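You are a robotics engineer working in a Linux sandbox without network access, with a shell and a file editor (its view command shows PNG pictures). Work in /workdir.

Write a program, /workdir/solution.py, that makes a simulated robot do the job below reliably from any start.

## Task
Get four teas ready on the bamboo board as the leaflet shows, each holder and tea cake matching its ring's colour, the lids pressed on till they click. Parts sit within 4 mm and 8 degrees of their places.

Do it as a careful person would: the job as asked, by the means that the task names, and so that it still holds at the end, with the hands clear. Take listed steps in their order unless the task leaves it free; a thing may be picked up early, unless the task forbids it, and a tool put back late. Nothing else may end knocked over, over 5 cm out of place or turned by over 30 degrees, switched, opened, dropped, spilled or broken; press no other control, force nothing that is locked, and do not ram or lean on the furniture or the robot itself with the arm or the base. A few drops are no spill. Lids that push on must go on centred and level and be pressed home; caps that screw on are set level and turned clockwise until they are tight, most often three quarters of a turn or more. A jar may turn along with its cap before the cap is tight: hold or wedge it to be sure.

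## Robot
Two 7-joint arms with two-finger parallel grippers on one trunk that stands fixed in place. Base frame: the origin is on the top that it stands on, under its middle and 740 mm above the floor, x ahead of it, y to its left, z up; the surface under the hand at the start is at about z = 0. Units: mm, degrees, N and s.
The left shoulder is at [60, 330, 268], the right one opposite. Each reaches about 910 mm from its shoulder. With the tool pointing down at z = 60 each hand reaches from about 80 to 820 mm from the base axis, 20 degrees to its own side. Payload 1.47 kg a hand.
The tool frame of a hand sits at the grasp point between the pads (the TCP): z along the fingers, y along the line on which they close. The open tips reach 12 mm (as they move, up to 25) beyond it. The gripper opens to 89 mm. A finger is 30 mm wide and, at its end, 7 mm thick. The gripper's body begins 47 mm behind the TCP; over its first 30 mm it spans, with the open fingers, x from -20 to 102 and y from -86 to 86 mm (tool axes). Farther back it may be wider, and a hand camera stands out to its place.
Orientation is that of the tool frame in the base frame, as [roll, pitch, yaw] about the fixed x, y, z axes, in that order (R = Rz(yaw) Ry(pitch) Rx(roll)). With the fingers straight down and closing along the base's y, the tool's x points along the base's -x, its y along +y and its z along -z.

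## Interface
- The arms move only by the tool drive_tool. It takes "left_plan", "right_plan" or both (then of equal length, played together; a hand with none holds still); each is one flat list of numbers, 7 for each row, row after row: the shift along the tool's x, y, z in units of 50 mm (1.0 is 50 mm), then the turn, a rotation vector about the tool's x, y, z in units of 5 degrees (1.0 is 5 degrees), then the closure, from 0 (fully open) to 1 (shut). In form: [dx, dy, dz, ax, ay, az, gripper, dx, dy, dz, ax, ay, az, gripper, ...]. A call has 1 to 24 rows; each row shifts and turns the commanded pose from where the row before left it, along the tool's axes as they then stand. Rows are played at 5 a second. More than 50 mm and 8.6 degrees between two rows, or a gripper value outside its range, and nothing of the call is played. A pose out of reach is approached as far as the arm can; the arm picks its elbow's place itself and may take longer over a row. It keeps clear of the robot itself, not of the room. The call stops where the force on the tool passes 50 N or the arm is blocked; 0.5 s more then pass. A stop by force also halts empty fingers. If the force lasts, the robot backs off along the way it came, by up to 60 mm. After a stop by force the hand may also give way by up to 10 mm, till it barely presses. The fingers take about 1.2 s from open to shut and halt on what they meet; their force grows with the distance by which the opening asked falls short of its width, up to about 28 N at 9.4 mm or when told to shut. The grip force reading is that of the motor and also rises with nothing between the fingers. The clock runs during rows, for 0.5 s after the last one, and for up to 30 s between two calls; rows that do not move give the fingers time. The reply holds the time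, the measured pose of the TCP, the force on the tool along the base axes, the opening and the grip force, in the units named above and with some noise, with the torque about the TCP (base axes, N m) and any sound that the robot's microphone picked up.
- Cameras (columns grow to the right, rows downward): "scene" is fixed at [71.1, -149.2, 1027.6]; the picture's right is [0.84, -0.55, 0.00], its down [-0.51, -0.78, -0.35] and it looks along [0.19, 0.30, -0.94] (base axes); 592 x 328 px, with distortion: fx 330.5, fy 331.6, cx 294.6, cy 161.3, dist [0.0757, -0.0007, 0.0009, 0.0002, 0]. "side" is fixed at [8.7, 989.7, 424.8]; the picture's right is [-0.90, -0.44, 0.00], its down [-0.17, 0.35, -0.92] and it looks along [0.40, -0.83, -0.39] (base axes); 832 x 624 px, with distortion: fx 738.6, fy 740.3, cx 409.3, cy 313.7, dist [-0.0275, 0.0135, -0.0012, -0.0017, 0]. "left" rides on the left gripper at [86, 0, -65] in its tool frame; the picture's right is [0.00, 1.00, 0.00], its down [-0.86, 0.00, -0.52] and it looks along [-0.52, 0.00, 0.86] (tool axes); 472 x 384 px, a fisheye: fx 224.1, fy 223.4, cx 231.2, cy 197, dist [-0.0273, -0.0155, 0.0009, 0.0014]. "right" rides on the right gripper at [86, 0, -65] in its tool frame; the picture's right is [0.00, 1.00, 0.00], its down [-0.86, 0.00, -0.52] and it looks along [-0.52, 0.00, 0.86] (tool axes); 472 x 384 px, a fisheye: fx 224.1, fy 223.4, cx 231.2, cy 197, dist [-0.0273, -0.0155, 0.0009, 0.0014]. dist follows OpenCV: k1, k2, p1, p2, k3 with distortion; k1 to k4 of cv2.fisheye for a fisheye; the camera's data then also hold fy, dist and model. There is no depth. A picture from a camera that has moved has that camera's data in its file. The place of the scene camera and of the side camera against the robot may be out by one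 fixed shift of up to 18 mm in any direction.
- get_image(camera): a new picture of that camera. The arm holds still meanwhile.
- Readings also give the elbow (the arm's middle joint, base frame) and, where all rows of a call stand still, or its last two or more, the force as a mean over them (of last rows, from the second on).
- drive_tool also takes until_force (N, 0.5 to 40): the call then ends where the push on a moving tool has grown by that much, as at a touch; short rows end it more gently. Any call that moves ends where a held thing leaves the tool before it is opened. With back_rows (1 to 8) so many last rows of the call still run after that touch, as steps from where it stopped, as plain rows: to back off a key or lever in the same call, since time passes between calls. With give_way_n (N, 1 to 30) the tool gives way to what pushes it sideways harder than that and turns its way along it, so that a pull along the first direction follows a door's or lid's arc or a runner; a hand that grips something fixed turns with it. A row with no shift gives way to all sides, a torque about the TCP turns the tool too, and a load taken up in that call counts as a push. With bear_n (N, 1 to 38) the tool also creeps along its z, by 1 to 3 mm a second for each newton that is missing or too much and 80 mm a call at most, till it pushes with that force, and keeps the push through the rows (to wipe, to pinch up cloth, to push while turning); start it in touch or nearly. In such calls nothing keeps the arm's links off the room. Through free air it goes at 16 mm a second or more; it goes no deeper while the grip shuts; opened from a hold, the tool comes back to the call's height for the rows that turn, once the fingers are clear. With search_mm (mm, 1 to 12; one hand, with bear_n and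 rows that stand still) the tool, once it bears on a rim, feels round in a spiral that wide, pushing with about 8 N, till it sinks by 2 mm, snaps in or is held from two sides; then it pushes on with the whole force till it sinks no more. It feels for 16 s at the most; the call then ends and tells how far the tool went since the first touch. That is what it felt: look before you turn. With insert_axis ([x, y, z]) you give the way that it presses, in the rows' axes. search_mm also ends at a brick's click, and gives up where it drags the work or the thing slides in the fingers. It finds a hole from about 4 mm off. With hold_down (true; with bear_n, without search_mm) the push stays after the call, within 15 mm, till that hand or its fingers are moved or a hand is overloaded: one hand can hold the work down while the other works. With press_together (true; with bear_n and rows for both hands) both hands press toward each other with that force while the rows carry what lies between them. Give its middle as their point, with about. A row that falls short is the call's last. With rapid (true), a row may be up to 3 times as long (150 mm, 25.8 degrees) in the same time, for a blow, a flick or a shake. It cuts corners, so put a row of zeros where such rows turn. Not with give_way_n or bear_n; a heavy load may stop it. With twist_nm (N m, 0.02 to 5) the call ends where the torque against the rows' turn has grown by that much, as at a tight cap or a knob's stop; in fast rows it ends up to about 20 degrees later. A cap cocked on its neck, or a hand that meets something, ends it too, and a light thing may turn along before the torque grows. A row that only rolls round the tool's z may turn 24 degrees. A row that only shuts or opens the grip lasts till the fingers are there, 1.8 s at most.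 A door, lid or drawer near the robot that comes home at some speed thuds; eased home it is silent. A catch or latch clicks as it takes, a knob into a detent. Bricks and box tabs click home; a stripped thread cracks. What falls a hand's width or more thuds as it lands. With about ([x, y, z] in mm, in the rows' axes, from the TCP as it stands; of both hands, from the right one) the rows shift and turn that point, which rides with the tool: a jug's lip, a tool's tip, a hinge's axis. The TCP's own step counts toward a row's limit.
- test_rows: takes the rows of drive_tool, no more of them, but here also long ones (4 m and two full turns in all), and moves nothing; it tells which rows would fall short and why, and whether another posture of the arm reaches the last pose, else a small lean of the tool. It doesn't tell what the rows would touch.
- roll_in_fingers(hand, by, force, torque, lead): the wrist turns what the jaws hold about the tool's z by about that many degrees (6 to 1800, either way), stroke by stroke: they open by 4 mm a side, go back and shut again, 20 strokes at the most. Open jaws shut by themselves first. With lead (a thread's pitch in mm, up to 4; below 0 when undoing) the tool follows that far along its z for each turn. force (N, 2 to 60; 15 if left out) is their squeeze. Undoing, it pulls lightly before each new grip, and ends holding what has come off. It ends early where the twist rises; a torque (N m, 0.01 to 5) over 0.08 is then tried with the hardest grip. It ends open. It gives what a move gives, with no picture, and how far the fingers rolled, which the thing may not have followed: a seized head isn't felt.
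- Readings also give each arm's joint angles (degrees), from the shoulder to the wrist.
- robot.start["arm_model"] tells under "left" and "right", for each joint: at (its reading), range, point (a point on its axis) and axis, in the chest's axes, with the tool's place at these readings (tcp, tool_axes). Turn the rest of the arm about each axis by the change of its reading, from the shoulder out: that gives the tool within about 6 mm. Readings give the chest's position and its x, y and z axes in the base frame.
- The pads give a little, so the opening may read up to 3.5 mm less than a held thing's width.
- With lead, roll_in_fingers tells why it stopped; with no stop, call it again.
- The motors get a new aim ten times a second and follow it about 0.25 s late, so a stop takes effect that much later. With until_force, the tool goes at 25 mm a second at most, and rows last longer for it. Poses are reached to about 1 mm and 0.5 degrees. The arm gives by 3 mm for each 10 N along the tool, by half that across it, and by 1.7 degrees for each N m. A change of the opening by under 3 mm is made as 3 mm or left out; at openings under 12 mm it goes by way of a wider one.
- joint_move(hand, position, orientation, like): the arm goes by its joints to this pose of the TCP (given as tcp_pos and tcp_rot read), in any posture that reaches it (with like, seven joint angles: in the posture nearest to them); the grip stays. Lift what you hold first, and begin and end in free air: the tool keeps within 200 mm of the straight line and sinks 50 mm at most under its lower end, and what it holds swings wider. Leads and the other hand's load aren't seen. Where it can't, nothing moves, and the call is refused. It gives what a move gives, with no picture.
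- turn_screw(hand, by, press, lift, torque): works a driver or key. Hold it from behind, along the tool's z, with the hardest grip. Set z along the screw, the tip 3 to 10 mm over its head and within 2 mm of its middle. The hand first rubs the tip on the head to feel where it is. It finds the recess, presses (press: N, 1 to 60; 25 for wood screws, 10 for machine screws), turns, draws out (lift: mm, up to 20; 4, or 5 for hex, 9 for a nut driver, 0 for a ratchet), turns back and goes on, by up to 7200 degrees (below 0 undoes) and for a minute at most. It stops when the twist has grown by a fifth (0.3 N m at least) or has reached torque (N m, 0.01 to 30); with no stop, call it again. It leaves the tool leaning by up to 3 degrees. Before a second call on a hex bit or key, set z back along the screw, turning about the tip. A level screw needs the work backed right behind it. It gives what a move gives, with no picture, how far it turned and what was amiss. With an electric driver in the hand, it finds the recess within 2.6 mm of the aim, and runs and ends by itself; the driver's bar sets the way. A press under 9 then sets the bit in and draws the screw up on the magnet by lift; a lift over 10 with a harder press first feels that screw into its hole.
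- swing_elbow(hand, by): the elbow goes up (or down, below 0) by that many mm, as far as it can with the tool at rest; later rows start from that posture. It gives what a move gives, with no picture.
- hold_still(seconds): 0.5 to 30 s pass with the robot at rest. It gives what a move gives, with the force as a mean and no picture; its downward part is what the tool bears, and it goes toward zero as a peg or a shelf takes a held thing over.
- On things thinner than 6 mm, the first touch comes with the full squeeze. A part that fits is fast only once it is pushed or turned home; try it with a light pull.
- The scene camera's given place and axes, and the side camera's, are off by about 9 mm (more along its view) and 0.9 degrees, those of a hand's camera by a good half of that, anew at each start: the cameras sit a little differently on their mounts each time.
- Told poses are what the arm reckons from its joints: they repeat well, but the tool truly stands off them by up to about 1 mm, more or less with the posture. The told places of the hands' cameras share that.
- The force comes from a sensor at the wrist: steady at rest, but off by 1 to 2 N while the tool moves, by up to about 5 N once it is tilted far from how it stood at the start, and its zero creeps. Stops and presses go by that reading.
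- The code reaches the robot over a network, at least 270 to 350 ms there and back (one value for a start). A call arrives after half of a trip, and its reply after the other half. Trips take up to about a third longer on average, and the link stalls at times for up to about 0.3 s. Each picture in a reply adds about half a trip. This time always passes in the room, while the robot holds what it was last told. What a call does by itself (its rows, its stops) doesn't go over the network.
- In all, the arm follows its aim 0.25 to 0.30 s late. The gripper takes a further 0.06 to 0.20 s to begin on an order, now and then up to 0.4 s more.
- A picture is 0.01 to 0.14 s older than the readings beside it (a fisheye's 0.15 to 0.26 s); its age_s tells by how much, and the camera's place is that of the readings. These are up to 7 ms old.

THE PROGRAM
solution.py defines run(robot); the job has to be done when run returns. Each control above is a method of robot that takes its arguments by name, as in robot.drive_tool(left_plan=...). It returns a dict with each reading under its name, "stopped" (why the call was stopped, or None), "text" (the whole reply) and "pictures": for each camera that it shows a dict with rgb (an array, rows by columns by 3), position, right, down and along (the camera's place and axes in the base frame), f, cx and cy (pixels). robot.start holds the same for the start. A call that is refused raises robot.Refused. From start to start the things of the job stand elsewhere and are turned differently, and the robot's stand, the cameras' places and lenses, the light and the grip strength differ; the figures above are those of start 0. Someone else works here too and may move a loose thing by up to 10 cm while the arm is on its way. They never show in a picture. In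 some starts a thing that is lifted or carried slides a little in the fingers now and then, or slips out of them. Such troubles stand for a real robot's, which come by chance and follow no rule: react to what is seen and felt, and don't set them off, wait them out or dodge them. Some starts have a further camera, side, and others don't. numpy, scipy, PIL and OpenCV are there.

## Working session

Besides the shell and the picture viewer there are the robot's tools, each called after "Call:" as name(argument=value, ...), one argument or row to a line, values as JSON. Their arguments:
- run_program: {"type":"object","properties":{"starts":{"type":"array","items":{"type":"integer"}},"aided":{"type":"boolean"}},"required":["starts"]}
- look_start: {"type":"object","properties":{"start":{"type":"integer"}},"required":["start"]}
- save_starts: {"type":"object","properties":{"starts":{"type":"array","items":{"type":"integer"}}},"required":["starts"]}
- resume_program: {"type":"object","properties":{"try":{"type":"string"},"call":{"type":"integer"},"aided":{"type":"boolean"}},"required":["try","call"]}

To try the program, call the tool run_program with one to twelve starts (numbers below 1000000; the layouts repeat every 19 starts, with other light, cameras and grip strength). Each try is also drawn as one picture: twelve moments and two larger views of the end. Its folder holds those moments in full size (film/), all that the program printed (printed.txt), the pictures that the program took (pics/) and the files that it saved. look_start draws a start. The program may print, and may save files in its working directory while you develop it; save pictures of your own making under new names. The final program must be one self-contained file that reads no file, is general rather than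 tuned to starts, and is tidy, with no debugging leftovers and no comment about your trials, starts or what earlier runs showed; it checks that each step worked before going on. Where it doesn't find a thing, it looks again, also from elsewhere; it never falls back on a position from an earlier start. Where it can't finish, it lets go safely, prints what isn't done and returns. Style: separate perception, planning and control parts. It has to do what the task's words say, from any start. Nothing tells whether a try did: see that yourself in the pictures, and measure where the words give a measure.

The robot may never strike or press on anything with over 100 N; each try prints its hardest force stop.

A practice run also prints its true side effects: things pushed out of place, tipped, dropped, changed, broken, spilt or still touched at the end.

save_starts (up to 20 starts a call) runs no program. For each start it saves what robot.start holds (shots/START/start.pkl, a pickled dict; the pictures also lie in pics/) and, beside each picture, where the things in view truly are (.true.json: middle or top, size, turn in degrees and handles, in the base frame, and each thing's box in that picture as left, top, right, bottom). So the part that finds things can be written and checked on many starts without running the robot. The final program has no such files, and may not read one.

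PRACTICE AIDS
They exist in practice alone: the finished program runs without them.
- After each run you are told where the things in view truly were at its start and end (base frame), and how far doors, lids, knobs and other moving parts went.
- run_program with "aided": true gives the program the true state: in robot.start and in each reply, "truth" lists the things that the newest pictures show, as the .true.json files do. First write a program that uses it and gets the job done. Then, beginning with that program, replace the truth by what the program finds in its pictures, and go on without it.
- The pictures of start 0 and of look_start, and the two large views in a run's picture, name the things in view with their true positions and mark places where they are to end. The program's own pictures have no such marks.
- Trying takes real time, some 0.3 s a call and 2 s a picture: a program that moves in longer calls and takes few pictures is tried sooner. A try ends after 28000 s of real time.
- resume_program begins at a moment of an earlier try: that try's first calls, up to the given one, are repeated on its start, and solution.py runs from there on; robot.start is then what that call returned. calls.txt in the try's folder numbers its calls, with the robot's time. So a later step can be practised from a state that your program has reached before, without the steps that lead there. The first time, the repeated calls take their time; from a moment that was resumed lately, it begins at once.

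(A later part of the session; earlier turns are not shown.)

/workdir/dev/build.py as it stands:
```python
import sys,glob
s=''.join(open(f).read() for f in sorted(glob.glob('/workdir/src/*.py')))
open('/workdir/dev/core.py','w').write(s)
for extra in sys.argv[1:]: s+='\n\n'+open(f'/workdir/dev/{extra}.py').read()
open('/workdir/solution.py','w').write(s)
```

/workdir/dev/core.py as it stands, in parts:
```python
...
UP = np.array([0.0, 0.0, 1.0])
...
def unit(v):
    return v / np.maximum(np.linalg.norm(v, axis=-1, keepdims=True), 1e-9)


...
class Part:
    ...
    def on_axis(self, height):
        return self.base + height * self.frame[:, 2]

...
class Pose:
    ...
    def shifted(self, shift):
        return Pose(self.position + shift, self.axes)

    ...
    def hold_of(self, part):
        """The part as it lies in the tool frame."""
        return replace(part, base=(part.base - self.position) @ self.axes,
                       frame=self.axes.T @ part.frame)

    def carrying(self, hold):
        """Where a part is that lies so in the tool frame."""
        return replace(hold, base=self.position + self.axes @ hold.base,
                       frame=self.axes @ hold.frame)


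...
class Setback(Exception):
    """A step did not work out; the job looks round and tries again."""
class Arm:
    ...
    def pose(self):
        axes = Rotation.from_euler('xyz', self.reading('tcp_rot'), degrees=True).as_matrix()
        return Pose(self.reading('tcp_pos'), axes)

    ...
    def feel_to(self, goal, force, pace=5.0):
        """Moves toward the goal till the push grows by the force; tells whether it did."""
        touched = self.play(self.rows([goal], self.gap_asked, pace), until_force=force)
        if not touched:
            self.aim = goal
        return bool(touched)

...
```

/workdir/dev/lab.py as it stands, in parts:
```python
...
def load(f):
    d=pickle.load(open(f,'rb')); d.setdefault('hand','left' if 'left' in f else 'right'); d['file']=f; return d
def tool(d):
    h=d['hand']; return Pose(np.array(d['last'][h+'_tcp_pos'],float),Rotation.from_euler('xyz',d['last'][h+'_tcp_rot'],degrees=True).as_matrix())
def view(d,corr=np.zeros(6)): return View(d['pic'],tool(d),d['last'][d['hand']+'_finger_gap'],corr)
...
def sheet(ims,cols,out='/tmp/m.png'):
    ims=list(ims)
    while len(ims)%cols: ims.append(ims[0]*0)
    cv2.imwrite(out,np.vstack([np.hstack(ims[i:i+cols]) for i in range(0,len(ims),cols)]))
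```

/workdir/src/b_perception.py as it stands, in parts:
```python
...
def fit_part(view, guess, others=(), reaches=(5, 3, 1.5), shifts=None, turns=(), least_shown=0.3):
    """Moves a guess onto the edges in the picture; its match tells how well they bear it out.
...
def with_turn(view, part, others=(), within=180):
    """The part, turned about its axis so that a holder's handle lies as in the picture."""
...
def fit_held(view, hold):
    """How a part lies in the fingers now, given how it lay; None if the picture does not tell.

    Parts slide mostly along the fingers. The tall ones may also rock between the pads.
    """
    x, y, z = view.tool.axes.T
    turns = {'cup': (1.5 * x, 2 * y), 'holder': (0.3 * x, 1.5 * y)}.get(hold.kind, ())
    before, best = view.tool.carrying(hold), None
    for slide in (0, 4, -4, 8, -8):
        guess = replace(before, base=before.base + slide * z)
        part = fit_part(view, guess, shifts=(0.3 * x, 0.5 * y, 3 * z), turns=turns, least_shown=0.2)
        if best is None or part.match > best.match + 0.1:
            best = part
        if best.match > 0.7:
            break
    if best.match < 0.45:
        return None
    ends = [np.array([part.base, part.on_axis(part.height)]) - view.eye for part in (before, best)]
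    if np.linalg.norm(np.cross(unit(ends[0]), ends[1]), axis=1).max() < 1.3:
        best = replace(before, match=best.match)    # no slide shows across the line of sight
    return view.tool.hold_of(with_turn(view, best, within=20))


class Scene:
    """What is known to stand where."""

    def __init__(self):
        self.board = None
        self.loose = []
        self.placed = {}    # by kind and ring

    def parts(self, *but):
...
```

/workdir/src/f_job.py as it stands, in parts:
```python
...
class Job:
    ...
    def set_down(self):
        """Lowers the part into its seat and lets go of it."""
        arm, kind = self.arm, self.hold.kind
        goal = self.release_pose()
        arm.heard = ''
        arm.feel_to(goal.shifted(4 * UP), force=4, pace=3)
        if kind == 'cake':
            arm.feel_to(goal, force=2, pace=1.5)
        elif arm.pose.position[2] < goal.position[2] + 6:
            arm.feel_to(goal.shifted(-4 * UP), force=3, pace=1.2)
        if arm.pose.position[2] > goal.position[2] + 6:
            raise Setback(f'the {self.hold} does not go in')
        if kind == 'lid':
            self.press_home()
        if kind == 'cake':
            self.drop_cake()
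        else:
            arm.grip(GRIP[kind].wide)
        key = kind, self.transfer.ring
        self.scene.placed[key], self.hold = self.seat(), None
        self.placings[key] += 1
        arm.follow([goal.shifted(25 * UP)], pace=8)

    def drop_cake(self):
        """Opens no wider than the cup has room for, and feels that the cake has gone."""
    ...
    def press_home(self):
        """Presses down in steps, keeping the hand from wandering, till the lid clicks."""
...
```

Call:
run_program(
  starts=[0,2,3,4],
  aided=true,
)

```text
start 0: the program ran to its end; ended at 669 s after 347 calls; force stops 0; side effects: none; picture: runs/026_start0/film.png
truly, at the start (base frame, mm): bamboo cup board middle [259.0, 141.0, 9.0], turned -89.0 degrees; blue cup holder middle [143.0, 529.0, 21.0], turned 36.0 degrees; white guest cup middle [452.0, 515.0, 41.0], turned -130.0 degrees; blue tea cake middle [380.0, -160.0, 14.0], turned 0.0 degrees; green cup holder middle [187.0, 348.0, 25.0], turned -149.0 degrees; white guest cup middle [452.0, 365.0, 41.0], turned -50.0 degrees; green tea cake middle [300.0, -160.0, 14.0], turned 0.0 degrees; yellow cup holder middle [231.0, -80.0, 25.0], turned 75.0 degrees; white guest cup middle [452.0, -85.0, 41.0], turned -130.0 degrees; yellow tea cake middle [300.0, 440.0, 14.0], turned 0.0 degrees; red cup holder middle [231.0, -240.0, 25.0], turned -75.0 degrees; white guest cup middle [452.0, -235.0, 41.0], turned -50.0 degrees; red tea cake middle [380.0, 440.0, 14.0], turned 0.0 degrees; white cup lid middle [340.0, 528.0, 13.0], turned 0.0 degrees; white cup lid middle [340.0, 352.0, 13.0], turned 0.0 degrees; white cup lid middle [340.0, -72.0, 13.0], turned 0.0 degrees
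truly, at the end (base frame, mm): bamboo cup board middle [259.0, 141.0, 9.0], turned -89.0 degrees; blue cup holder middle [214.0, 186.0, 29.0], turned -51.0 degrees; white guest cup middle [329.0, 315.0, 50.0], turned -119.0 degrees; blue tea cake middle [287.0, -32.0, 15.0], turned -139.0 degrees; green cup holder middle [263.0, 318.0, 25.0], turned -128.0 degrees; white guest cup middle [436.0, 345.0, 32.0], turned -131.0 degrees; green tea cake middle [300.0, -160.0, 14.0], turned 0.0 degrees; yellow cup holder middle [235.0, -60.0, 25.0], turned 114.0 degrees; white guest cup middle [312.0, 32.0, 55.0], turned -111.0 degrees; yellow tea cake middle [272.0, 283.0, 14.0], turned -1.0 degrees; red cup holder middle [191.0, 107.0, 38.0], turned -30.0 degrees; white guest cup middle [311.0, -128.0, 31.0], turned -111.0 degrees; red tea cake middle [302.0, 388.0, 16.0], turned -22.0 degrees; white cup lid middle [340.0, 528.0, 13.0], turned 0.0 degrees; white cup lid middle [346.0, 359.0, 13.0], turned -1.0 degrees; white cup lid middle [423.0, -66.0, 13.0], turned 66.0 degrees
VERDICT holder -- -- -- -- | cup -- -- -- -- | cake -- -- -- -- | lid -- -- -- --

start 2: the program ran to its end; ended at 404 s after 191 calls; force stops 0; side effects: none; picture: runs/026_start2/film.png
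truly, at the start (base frame, mm): bamboo cup board middle [295.0, 40.0, 9.0], turned -90.0 degrees; blue cup holder middle [107.0, 144.0, 21.0], turned 136.0 degrees; white guest cup middle [452.0, 415.0, 41.0], turned -130.0 degrees; blue tea cake middle [380.0, -260.0, 14.0], turned 0.0 degrees; green cup holder middle [224.0, 365.0, 25.0], turned 97.0 degrees; white guest cup middle [452.0, 265.0, 41.0], turned -50.0 degrees; green tea cake middle [300.0, -260.0, 14.0], turned 0.0 degrees; yellow cup holder middle [231.0, -180.0, 25.0], turned 75.0 degrees; white guest cup middle [452.0, -185.0, 41.0], turned -130.0 degrees; yellow tea cake middle [300.0, 340.0, 14.0], turned 0.0 degrees; red cup holder middle [231.0, -340.0, 25.0], turned -75.0 degrees; white guest cup middle [452.0, -335.0, 41.0], turned -50.0 degrees; red tea cake middle [380.0, 340.0, 14.0], turned 0.0 degrees; white cup lid middle [340.0, 428.0, 13.0], turned 0.0 degrees; white cup lid middle [340.0, 252.0, 13.0], turned 0.0 degrees; white cup lid middle [340.0, -172.0, 13.0], turned 0.0 degrees
truly, at the end (base frame, mm): bamboo cup board middle [295.0, 40.0, 9.0], turned -90.0 degrees; blue cup holder middle [140.0, 46.0, 22.0], turned -103.0 degrees; white guest cup middle [452.0, 415.0, 41.0], turned -130.0 degrees; blue tea cake middle [380.0, -260.0, 14.0], turned 0.0 degrees; green cup holder middle [294.0, 230.0, 30.0], turned 30.0 degrees; white guest cup middle [332.0, 144.0, 44.0], turned -41.0 degrees; green tea cake middle [300.0, -260.0, 14.0], turned 0.0 degrees; yellow cup holder middle [348.0, -29.0, 29.0], turned -91.0 degrees; white guest cup middle [106.0, -23.0, 28.0], turned -147.0 degrees; yellow tea cake middle [300.0, 340.0, 14.0], turned 0.0 degrees; red cup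 holder middle [231.0, -340.0, 25.0], turned -75.0 degrees; white guest cup middle [230.0, -67.0, 55.0], turned 0.0 degrees; red tea cake middle [380.0, 340.0, 14.0], turned 0.0 degrees; white cup lid middle [340.0, 428.0, 13.0], turned 0.0 degrees; white cup lid middle [340.0, 252.0, 13.0], turned 0.0 degrees; white cup lid middle [340.0, -172.0, 13.0], turned 0.0 degrees
    release = release_pose(hold, scene.seat(part, ring, turn))
                                 ~~~~~~~~~~^^^^^^^^^^^^^^^^^^
  File "solution.py", line 741, in seat
    below = self.placed[RESTS_ON[part.kind], ring].base
            ~~~~~~~~~~~^^^^^^^^^^^^^^^^^^^^^^^^^^^
KeyError: ('holder', 'red')

start 3: the program ran to its end; ended at 413 s after 194 calls; force stops 0; side effects: none; picture: runs/026_start3/film.png
truly, at the start (base frame, mm): bamboo cup board middle [295.0, -10.0, 9.0], turned -90.0 degrees; blue cup holder middle [212.0, 363.0, 25.0], turned 119.0 degrees; white guest cup middle [452.0, 365.0, 41.0], turned -130.0 degrees; blue tea cake middle [380.0, -310.0, 14.0], turned 0.0 degrees; green cup holder middle [231.0, 210.0, 25.0], turned -75.0 degrees; white guest cup middle [452.0, 215.0, 41.0], turned -50.0 degrees; green tea cake middle [300.0, -310.0, 14.0], turned 0.0 degrees; yellow cup holder middle [231.0, -230.0, 25.0], turned 75.0 degrees; white guest cup middle [452.0, -235.0, 41.0], turned -130.0 degrees; yellow tea cake middle [300.0, 290.0, 14.0], turned 0.0 degrees; red cup holder middle [231.0, -390.0, 25.0], turned -75.0 degrees; white guest cup middle [452.0, -385.0, 41.0], turned -50.0 degrees; red tea cake middle [380.0, 290.0, 14.0], turned 0.0 degrees; white cup lid middle [340.0, 378.0, 13.0], turned 0.0 degrees; white cup lid middle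 [340.0, 202.0, 13.0], turned 0.0 degrees; white cup lid middle [340.0, -222.0, 13.0], turned 0.0 degrees
truly, at the end (base frame, mm): bamboo cup board middle [295.0, -10.0, 9.0], turned -90.0 degrees; blue cup holder middle [239.0, 237.0, 25.0], turned 38.0 degrees; white guest cup middle [452.0, 365.0, 41.0], turned -130.0 degrees; blue tea cake middle [380.0, -310.0, 14.0], turned 0.0 degrees; green cup holder middle [321.0, 116.0, 41.0], turned -79.0 degrees; white guest cup middle [418.0, 4.0, 39.0], turned 74.0 degrees; green tea cake middle [300.0, -310.0, 14.0], turned 0.0 degrees; yellow cup holder middle [323.0, -86.0, 39.0], turned -126.0 degrees; white guest cup middle [232.0, -66.0, 41.0], turned -67.0 degrees; yellow tea cake middle [300.0, 290.0, 14.0], turned 0.0 degrees; red cup holder middle [231.0, -390.0, 25.0], turned -75.0 degrees; white guest cup middle [334.0, -309.0, 31.0], turned -1.0 degrees; red tea cake middle [380.0, 290.0, 14.0], turned 0.0 degrees; white cup lid middle [340.0, 378.0, 13.0], turned 0.0 degrees; white cup lid middle [340.0, 202.0, 13.0], turned 0.0 degrees; white cup lid middle [340.0, -222.0, 13.0], turned 0.0 degrees
    release = release_pose(hold, scene.seat(part, ring, turn))
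                                 ~~~~~~~~~~^^^^^^^^^^^^^^^^^^
  File "solution.py", line 741, in seat
    below = self.placed[RESTS_ON[part.kind], ring].base
            ~~~~~~~~~~~^^^^^^^^^^^^^^^^^^^^^^^^^^^
KeyError: ('holder', 'red')

start 4: the program ran to its end; ended at 690 s after 344 calls; force stops 0; side effects: none; picture: runs/026_start4/film.png
truly, at the start (base frame, mm): bamboo cup board middle [295.0, 90.0, 9.0], turned -90.0 degrees; blue cup holder middle [224.0, 492.0, 25.0], turned 116.0 degrees; white guest cup middle [452.0, 465.0, 41.0], turned -130.0 degrees; blue tea cake middle [380.0, -210.0, 14.0], turned 0.0 degrees; green cup holder middle [231.0, 310.0, 25.0], turned -75.0 degrees; white guest cup middle [452.0, 315.0, 41.0], turned -50.0 degrees; green tea cake middle [300.0, -210.0, 14.0], turned 0.0 degrees; yellow cup holder middle [231.0, -130.0, 25.0], turned 75.0 degrees; white guest cup middle [452.0, -135.0, 41.0], turned -130.0 degrees; yellow tea cake middle [300.0, 390.0, 14.0], turned 0.0 degrees; red cup holder middle [231.0, -290.0, 25.0], turned -75.0 degrees; white guest cup middle [452.0, -285.0, 41.0], turned -50.0 degrees; red tea cake middle [380.0, 390.0, 14.0], turned 0.0 degrees; white cup lid middle [340.0, 478.0, 13.0], turned 0.0 degrees; white cup lid middle [340.0, 302.0, 13.0], turned 0.0 degrees; white cup lid middle [340.0, -122.0, 13.0], turned 0.0 degrees
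truly, at the end (base frame, mm): bamboo cup board middle [295.0, 90.0, 9.0], turned -90.0 degrees; blue cup holder middle [233.0, 201.0, 39.0], turned -22.0 degrees; white guest cup middle [348.0, 340.0, 43.0], turned -165.0 degrees; blue tea cake middle [380.0, -210.0, 14.0], turned 0.0 degrees; green cup holder middle [271.0, 297.0, 25.0], turned -87.0 degrees; white guest cup middle [415.0, 271.0, 46.0], turned -50.0 degrees; green tea cake middle [300.0, -210.0, 14.0], turned 0.0 degrees; yellow cup holder middle [250.0, -120.0, 25.0], turned 106.0 degrees; white guest cup middle [475.0, -108.0, 32.0], turned 23.0 degrees; yellow tea cake middle [300.0, 390.0, 14.0], turned 0.0 degrees; red cup holder middle [233.0, 137.0, 35.0], turned -121.0 degrees; white guest cup middle [367.0, -176.0, 44.0], turned -28.0 degrees; red tea cake middle [311.0, 262.0, 15.0], turned 98.0 degrees; white cup lid middle [340.0, 478.0, 13.0], turned 0.0 degrees; white cup lid middle [343.0, 297.0, 13.0], turned 0.0 degrees; white cup lid middle [340.0, -127.0, 13.0], turned 0.0 degrees
VERDICT holder -- -- 4.0/-31 z5.0 tilt15 -- | cup -- -- -- -- | cake -- -- -- -- | lid -- -- -- --
```

```bash
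cd /workdir && grep -h "DROPPED\|^SETBACK" runs/026*/log.txt | sort -k3,3 -s | cut -c1-190; grep -h TIPPED runs/026_start0/log.txt | head -3
```

```text
DROPPED red cake [295.8 332.8 149.5] [([302.0, 388.0, 16.0], 127, -22.0, [-5.0, 36.0])]
DROPPED yellow cake [272.4 262.9 149.3] [([272.0, 283.0, 14.0], 90, -1.0, [-5.0, 32.0])]
DROPPED blue cake [203.5  -3.4 150.2] [([287.0, -32.0, 15.0], 127, -139.0, [-5.0, 35.0])]
DROPPED red cake [247.  244.9 149.8] [([311.0, 262.0, 15.0], 170, 98.0, [3.0, 27.0])]
DROPPED white cup [264.   67.4 182. ] [([312.0, 32.0, 55.0], 0, -111.0, [18.0, 92.0]), ([452.0, 365.0, 41.0], 0, -50.0, [4.0, 78.0])]
DROPPED white cup [ 330.6 -100.   183. ] [([311.0, -128.0, 32.0], 80, -111.0, [-20.0, 83.0]), ([312.0, 32.0, 55.0], 0, -111.0, [18.0, 92.0])]
DROPPED white cup [365.4 318.2 181.3] [([398.0, 343.0, 32.0], 80, -9.0, [-18.0, 82.0]), ([452.0, 515.0, 41.0], 0, -130.0, [4.0, 78.0])]
DROPPED white cup [261.  268.5 181.7] [([325.0, 309.0, 50.0], 8, -112.0, [8.0, 93.0]), ([436.0, 345.0, 32.0], 80, -131.0, [-15.0, 78.0])]
DROPPED white cup [297.5 -27.4 182. ] [([106.0, -23.0, 28.0], 80, -147.0, [-13.0, 69.0]), ([452.0, 265.0, 41.0], 0, -50.0, [4.0, 78.0])]
DROPPED white cup [196.  -36.3 182.7] [([230.0, -67.0, 55.0], 0, 0.0, [18.0, 92.0]), ([106.0, -23.0, 28.0], 80, -147.0, [-13.0, 69.0])]
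DROPPED white cup [296.2  98.4 181.2] [([332.0, 144.0, 44.0], 83, -41.0, [-8.0, 96.0]), ([230.0, -67.0, 55.0], 0, 0.0, [18.0, 92.0])]
DROPPED white cup [298.  -75.6 182.5] [([232.0, -66.0, 41.0], 70, -67.0, [-17.0, 98.0]), ([452.0, 215.0, 41.0], 0, -50.0, [4.0, 78.0])]
DROPPED white cup [ 310.1 -216.9  182.1] [([334.0, -309.0, 31.0], 81, -1.0, [-17.0, 79.0]), ([232.0, -66.0, 41.0], 70, -67.0, [-17.0, 98.0])]
DROPPED white cup [297.8  56.5 181.7] [([418.0, 4.0, 39.0], 101, 74.0, [-15.0, 94.0]), ([232.0, -66.0, 41.0], 70, -67.0, [-17.0, 98.0])]
DROPPED white cup [351.  -32.2 181.8] [([475.0, -108.0, 32.0], 80, 23.0, [-19.0, 82.0]), ([452.0, -285.0, 41.0], 0, -50.0, [4.0, 78.0])]
DROPPED white cup [ 323.1 -124.1  182.1] [([366.0, -170.0, 44.0], 11, -29.0, [-1.0, 90.0]), ([475.0, -108.0, 32.0], 80, 23.0, [-19.0, 82.0])]
DROPPED white cup [371.7 215.4 182.1] [([415.0, 271.0, 46.0], 18, -50.0, [-4.0, 96.0]), ([452.0, 465.0, 41.0], 0, -130.0, [4.0, 78.0])]
DROPPED white cup [315.2 315.3 182.6] [([335.0, 343.0, 43.0], 53, -154.0, [-17.0, 104.0]), ([415.0, 271.0, 46.0], 18, -50.0, [-4.0, 96.0])]
SETBACK the green holder is not where it was
DROPPED green holder [288.2 267.5 150.4] [([263.0, 318.0, 25.0], 0, -129.0, [4.0, 46.0])]
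DROPPED blue holder [196.6 161.8 150.4] [([214.0, 186.0, 29.0], 0, -51.0, [8.0, 50.0])]
DROPPED yellow holder [248.4 -46.5 151.5] [([235.0, -61.0, 25.0], 0, 114.0, [4.0, 46.0])]
DROPPED red holder [205.5 197.5 150. ] [([191.0, 107.0, 38.0], 82, -30.0, [-17.0, 93.0])]
DROPPED blue holder [208.   25.  150.8] [([140.0, 46.0, 22.0], 82, -103.0, [-30.0, 73.0])]
DROPPED green holder [300.1 199.  150.4] [([294.0, 230.0, 30.0], 15, 30.0, [0.0, 60.0])]
DROPPED yellow holder [347.3 -15.3 150.6] [([348.0, -29.0, 29.0], 0, -91.0, [8.0, 50.0])]
DROPPED green holder [347.8  45.3 150.5] [([322.0, 118.0, 42.0], 36, -75.0, [-4.0, 88.0])]
DROPPED blue holder [248.8 198.9 149.7] [([239.0, 237.0, 25.0], 0, 38.0, [4.0, 46.0])]
DROPPED yellow holder [341.9 -73.8 150.8] [([323.0, -86.0, 39.0], 0, -126.0, [18.0, 60.0])]
DROPPED green holder [289.5 253.1 150.1] [([271.0, 297.0, 25.0], 0, -87.0, [4.0, 46.0])]
DROPPED blue holder [238.5 176.3 149.8] [([235.0, 196.0, 39.0], 0, -25.0, [18.0, 60.0])]
DROPPED yellow holder [ 253.9 -104.5  150.7] [([250.0, -120.0, 25.0], 0, 106.0, [4.0, 46.0])]
DROPPED red holder [243.4 147.6 150.8] [([233.0, 137.0, 35.0], 15, -121.0, [5.0, 65.0])]
SETBACK something is in the way to the green cake
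SETBACK something is in the way to the white lid
SETBACK something is in the way to the yellow cake
SETBACK something is in the way to the yellow cake
SETBACK something is in the way to the yellow cake
SETBACK something is in the way to the white lid
SETBACK something is in the way to the white lid
SETBACK something is in the way to the white lid
SETBACK something is in the way to the white lid
DROPPED white lid [353.6   3.5 150.4] [([423.0, -66.0, 13.0], 180, 66.0, [4.0, 23.0]), ([341.0, 352.0, 13.0], 0, 0.0, [4.0, 23.0])]
DROPPED white lid [188.7 -17.4 150.6] [([423.0, -66.0, 13.0], 180, 66.0, [4.0, 23.0]), ([341.0, 352.0, 13.0], 0, 0.0, [4.0, 23.0])]
SETBACK the right arm fell short
SETBACK the white lid is not where it was
   TIPPED {'name': 'red cup holder', 'centre': [191.0, 107.0, 38.0], 'size': [86.0, 62.0, 42.0], 'yaw': -30.0, 'tilt': 82, 'foot_top_z': [-17.0, 93.0]}
   TIPPED {'name': 'red cup holder', 'centre': [191.0, 107.0, 38.0], 'size': [86.0, 62.0, 42.0], 'yaw': -30.0, 'tilt': 82, 'foot_top_z': [-17.0, 93.0]}
   TIPPED {'name': 'red cup holder', 'centre': [191.0, 107.0, 38.0], 'size': [86.0, 62.0, 42.0], 'yaw': -30.0, 'tilt': 82, 'foot_top_z': [-17.0, 93.0]}
```

View /workdir/runs/026_start0/film.png

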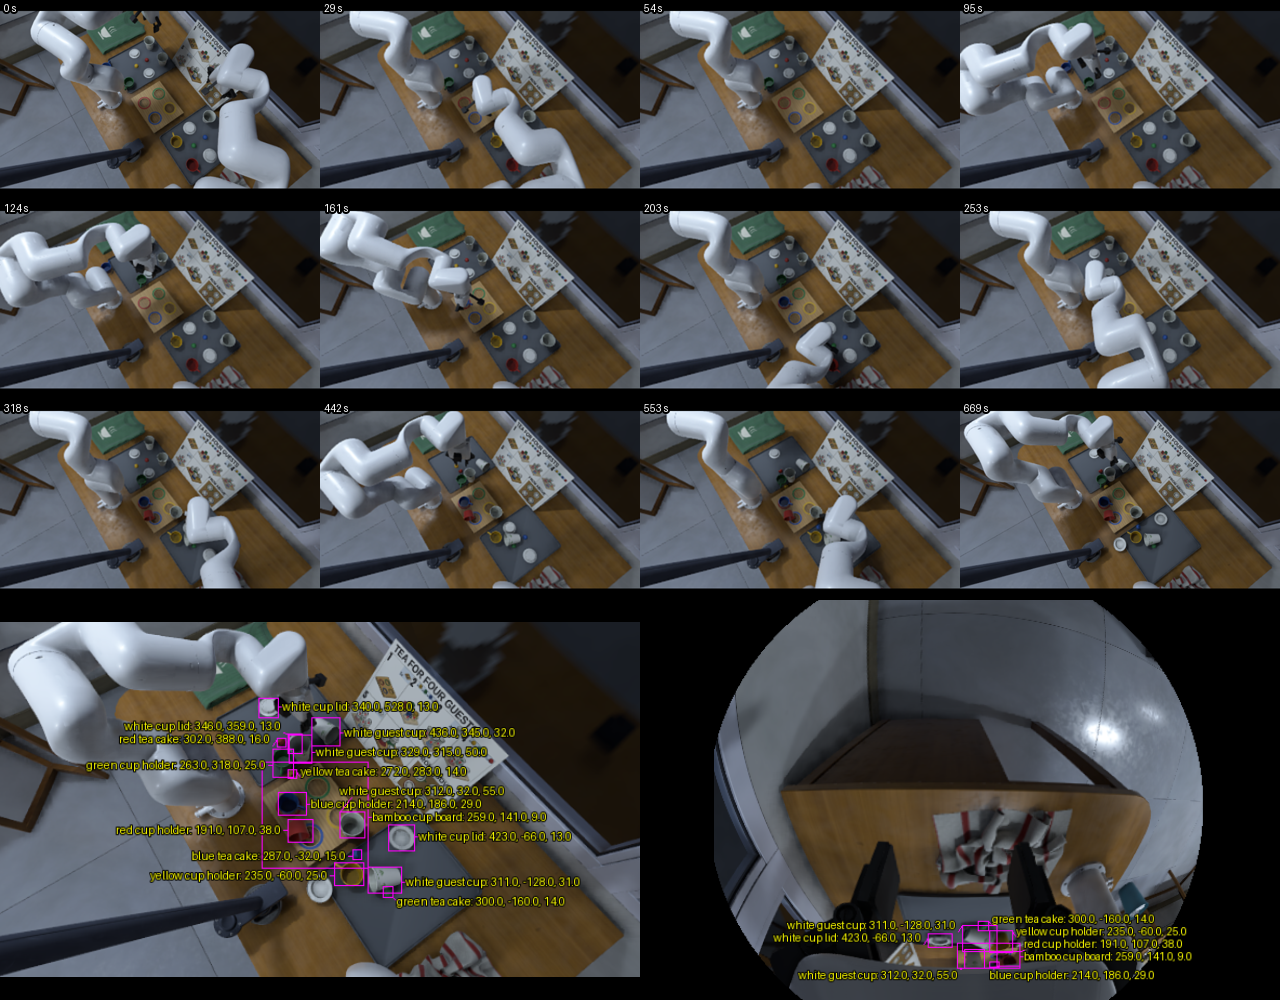

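```bash
cd /workdir
python3 - <<'E'
p='src/b_perception.py'; s=open(p).read()
old=s[s.index("    before, best = view.tool.carrying(hold), None"):s.index("class Scene:")]
new='''    before = fit_part(view, view.tool.carrying(hold), reaches=(), least_shown=0.2)
    best = before
    for slide in (0, 4, -4, 8, -8):
        guess = replace(before, base=before.base + slide * z)
        part = fit_part(view, guess, shifts=(0.3 * x, 0.5 * y, 3 * z), turns=turns, least_shown=0.2)
        if part.match > max(best.match + 0.1, before.match + MARGIN):
            best = part
        if best.match > 0.7:
            break
    if best.match < 0.45:
        return None
    ends = [np.array([part.base, part.on_axis(part.height)]) - view.eye for part in (before, best)]
    if np.linalg.norm(np.cross(unit(ends[0]), ends[1]), axis=1).max() < 1.3:
        best = replace(before, match=best.match)    # no slide shows across the line of sight
    return view.tool.hold_of(with_turn(view, best, within=20))


import os; MARGIN=float(os.environ.get('M',0.2))
'''
open(p,'w').write(s.replace(old,new))
E
python3 dev/build.py tap; for m in 0.15 0.3; do for k in lid cup holder cake; do M=$m python3 dev/t27.py $k; done; done
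```

```text
lid 121
slide 0 none 1 x [0.  0.  0.1 0.2] y [0.  0.  0.1 0.4] z [0.  0.  1.9 5.8] tilt [0. 0. 0. 0.]
slide 4 none 1 x [0.2 0.5 0.5 0.6] y [0.2 0.5 0.6 0.7] z [0.2 1.  3.1 5.7] tilt [0. 0. 0. 0.]
slide -4 none 2 x [0.1 0.4 0.5 0.6] y [0.2 0.4 0.6 0.7] z [0.2 4.  4.  5.8] tilt [0. 0. 0. 0.]
slide 7 none 1 x [0.2 0.5 0.5 0.6] y [0.2 0.5 0.6 0.7] z [0.2 0.9 2.2 7. ] tilt [0. 0. 0. 0.]
slide -7 none 2 x [0.1 0.4 0.5 0.7] y [0.2 0.5 0.6 0.7] z [0.3 5.  7.  7. ] tilt [0. 0. 0. 0.]
cup 140
slide 0 none 2 x [0.  0.6 1.2 1.5] y [0.  1.2 1.5 1.9] z [0.  1.3 2.1 2.9] tilt [0.  1.2 1.6 2. ]
slide 4 none 0 x [0.3 0.8 1.3 1.6] y [0.7 1.2 1.5 1.9] z [0.6 1.6 2.1 2.9] tilt [0.7 1.2 1.6 2. ]
slide -4 none 0 x [0.3 0.8 1.2 1.5] y [0.7 1.2 1.5 1.9] z [0.6 1.6 2.2 4. ] tilt [0.7 1.2 1.6 2. ]
slide 7 none 0 x [0.3 0.9 1.3 1.6] y [0.7 1.3 1.5 1.9] z [0.6 1.6 2.1 3. ] tilt [0.7 1.2 1.6 2. ]
slide -7 none 0 x [0.3 0.8 1.2 1.5] y [0.7 1.2 1.5 1.9] z [0.6 1.6 2.1 2.9] tilt [0.8 1.3 1.7 2. ]
holder 145
slide 0 none 1 x [0.  0.  0.  3.6] y [0.  0.  0.  2.4] z [0. 0. 0. 2.] tilt [0.  0.4 1.9 5.8]
slide 4 none 0 x [0.2 0.6 0.8 3. ] y [0.2 0.5 0.8 2.4] z [0.7 1.1 1.4 2. ] tilt [0.4 1.  1.9 4.9]
slide -4 none 0 x [0.2 0.6 1.  3.7] y [0.2 0.5 0.8 2.3] z [0.8 1.2 1.5 1.9] tilt [0.4 1.1 2.3 5.8]
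slide 7 none 0 x [0.4 1.8 2.2 3.5] y [0.2 0.5 0.9 2.4] z [0.7 1.4 1.7 3.3] tilt [0.8 3.7 4.3 5.7]
slide -7 none 0 x [0.2 0.6 1.  3.7] y [0.2 0.5 0.8 2.4] z [0.8 1.2 1.6 1.8] tilt [0.4 1.1 2.3 5.8]
cake 140
slide 0 none 0 x [0.  0.  0.  0.2] y [0.  0.  0.  1.2] z [0.  0.  0.  2.8] tilt [0. 0. 0. 0.]
slide 4 none 0 x [0.2 0.4 0.4 0.5] y [0.2 0.4 0.7 1.2] z [0.5 1.  1.3 2.8] tilt [0. 0. 0. 0.]
slide -4 none 0 x [0.3 0.4 0.5 0.6] y [0.1 0.4 0.7 1.2] z [0.5 1.  1.3 4. ] tilt [0. 0. 0. 0.]
slide 7 none 0 x [0.2 0.4 0.4 0.5] y [0.1 0.4 0.7 1.2] z [0.4 1.  1.3 2.8] tilt [0. 0. 0. 0.]
slide -7 none 0 x [0.3 0.4 0.5 0.6] y [0.1 0.4 0.7 1.2] z [0.5 1.  1.2 2.8] tilt [0. 0. 0. 0.]
lid 121
slide 0 none 4 x [0.  0.  0.  0.2] y [0.  0.  0.  0.4] z [0.  0.  0.  4.4] tilt [0. 0. 0. 0.]
slide 4 none 8 x [0.2 0.5 0.5 0.6] y [0.2 0.5 0.6 0.7] z [0.2 2.  4.2 5.7] tilt [0. 0. 0. 0.]
slide -4 none 22 x [0.  0.4 0.5 0.6] y [0.1 0.4 0.6 0.7] z [0.4 4.  4.  5.8] tilt [0. 0. 0. 0.]
slide 7 none 3 x [0.2 0.5 0.5 0.6] y [0.2 0.5 0.6 0.7] z [0.2 1.3 7.  7. ] tilt [0. 0. 0. 0.]
slide -7 none 24 x [0.1 0.4 0.5 0.7] y [0.1 0.4 0.5 0.7] z [0.3 7.  7.  7. ] tilt [0. 0. 0. 0.]
cup 140
slide 0 none 4 x [0.  0.  0.7 1.5] y [0.  0.2 1.3 1.9] z [0.  0.2 1.5 2.9] tilt [0.  0.5 1.2 2. ]
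slide 4 none 4 x [0.3 0.8 1.3 1.6] y [0.7 1.2 1.5 1.9] z [0.6 1.9 4.  4. ] tilt [0.7 1.2 1.6 2. ]
slide -4 none 0 x [0.3 0.8 1.2 1.5] y [0.7 1.2 1.5 1.9] z [0.6 1.6 2.2 4. ] tilt [0.7 1.2 1.6 2. ]
slide 7 none 1 x [0.3 0.9 1.3 1.6] y [0.7 1.3 1.5 1.9] z [0.6 1.6 2.3 7. ] tilt [0.7 1.2 1.6 2. ]
slide -7 none 2 x [0.3 0.8 1.2 1.5] y [0.7 1.2 1.5 1.9] z [0.6 1.6 2.4 7. ] tilt [0.8 1.3 1.7 2. ]
holder 145
slide 0 none 1 x [0.  0.  0.  3.6] y [0.  0.  0.  2.4] z [0. 0. 0. 2.] tilt [0.  0.4 0.6 5.8]
slide 4 none 17 x [0.2 0.6 1.3 3.6] y [0.2 0.5 0.8 2.4] z [0.7 4.  4.  4. ] tilt [0.4 1.1 2.4 5.8]
slide -4 none 0 x [0.2 0.6 1.  3.7] y [0.2 0.5 0.8 2.3] z [0.8 1.2 1.5 1.9] tilt [0.4 1.1 2.3 5.8]
slide 7 none 10 x [0.3 1.6 2.2 3.5] y [0.2 0.5 0.8 2.4] z [0.7 1.6 7.  7. ] tilt [0.6 3.5 4.2 5.7]
slide -7 none 0 x [0.2 0.6 1.  3.7] y [0.2 0.5 0.8 2.4] z [0.8 1.2 1.6 1.8] tilt [0.4 1.1 2.3 5.8]
cake 140
slide 0 none 0 x [0.  0.  0.  0.2] y [0.  0.  0.  0.2] z [0.  0.  0.  2.8] tilt [0. 0. 0. 0.]
slide 4 none 0 x [0.2 0.4 0.4 0.5] y [0.2 0.4 0.7 1.2] z [0.5 1.  1.3 2.8] tilt [0. 0. 0. 0.]
slide -4 none 0 x [0.3 0.4 0.5 0.6] y [0.1 0.4 0.7 1.2] z [0.5 1.  1.3 4. ] tilt [0. 0. 0. 0.]
slide 7 none 0 x [0.2 0.4 0.4 0.5] y [0.1 0.4 0.7 1.2] z [0.4 1.  1.3 2.8] tilt [0. 0. 0. 0.]
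slide -7 none 1 x [0.3 0.4 0.5 0.6] y [0.1 0.4 0.7 1.2] z [0.5 1.  1.3 7. ] tilt [0. 0. 0. 0.]
```

```bash
cd /workdir && python3 - <<'E'
p='src/b_perception.py'; s=open(p).read()
s=s.replace("import os; MARGIN=float(os.environ.get('M',0.2))\n","")
s=s.replace("""    before = fit_part(view, view.tool.carrying(hold), reaches=(), least_shown=0.2)
    best = before
""","""    best = before = fit_part(view, view.tool.carrying(hold), reaches=(), least_shown=0.2)
""").replace("if part.match > max(best.match + 0.1, before.match + MARGIN):","if part.match > best.match + 0.15:")
open(p,'w').write(s)
p='src/f_job.py'; s=open(p).read()
old=s[s.index("        arm.feel_to(goal.shifted(4 * UP), force=4, pace=3)"):s.index("        if kind == 'cake':\n            self.drop_cake()")]
new='''        if not arm.feel_to(goal.shifted(4 * UP), force=4, pace=3):
            depth, force = (0, 2) if kind == 'cake' else (4, 3)
            arm.feel_to(goal.shifted(-depth * UP), force, pace=1.2)
        if kind == 'lid':
            self.press_home()
        elif arm.pose.position[2] > goal.position[2] + 6:
            raise Setback(f'the {self.hold} does not go in')
'''
s=s.replace(old,new); open(p,'w').write(s)
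E
grep -A3 "^set_down" runs/025*/log.txt | grep "force': 4" | grep -c stopped;  grep -A3 "^set_down" runs/025*/log.txt | grep "force': 4" | grep stopped | cut -c1-150
python3 dev/build.py tap; cat > dev/t29.py <<'E'
from lab import *
ims=[]
for f in sorted(glob.glob(f'runs/026_start{sys.argv[1]}/v*_drop.pkl'))[int(sys.argv[2])::2][:12]:
    d=load(f); im=np.clip(d['pic']['rgb'][:,:,::-1]*1.3,0,255).astype(np.uint8).copy(); cv2.putText(im,f[9:21],(3,14),0,.5,(0,255,255),1); ims.append(im)
sheet(ims,4)
E
python3 dev/t29.py 0 0
```

```text
1
runs/025_start38/log.txt-      drive right 3 {'until_force': 4} [210.7, 86.4, 119.3] F [-0.5, 0.6, 1.2] gap 52.5 27.0 t 911.0 stopped in row 3 (right 
```

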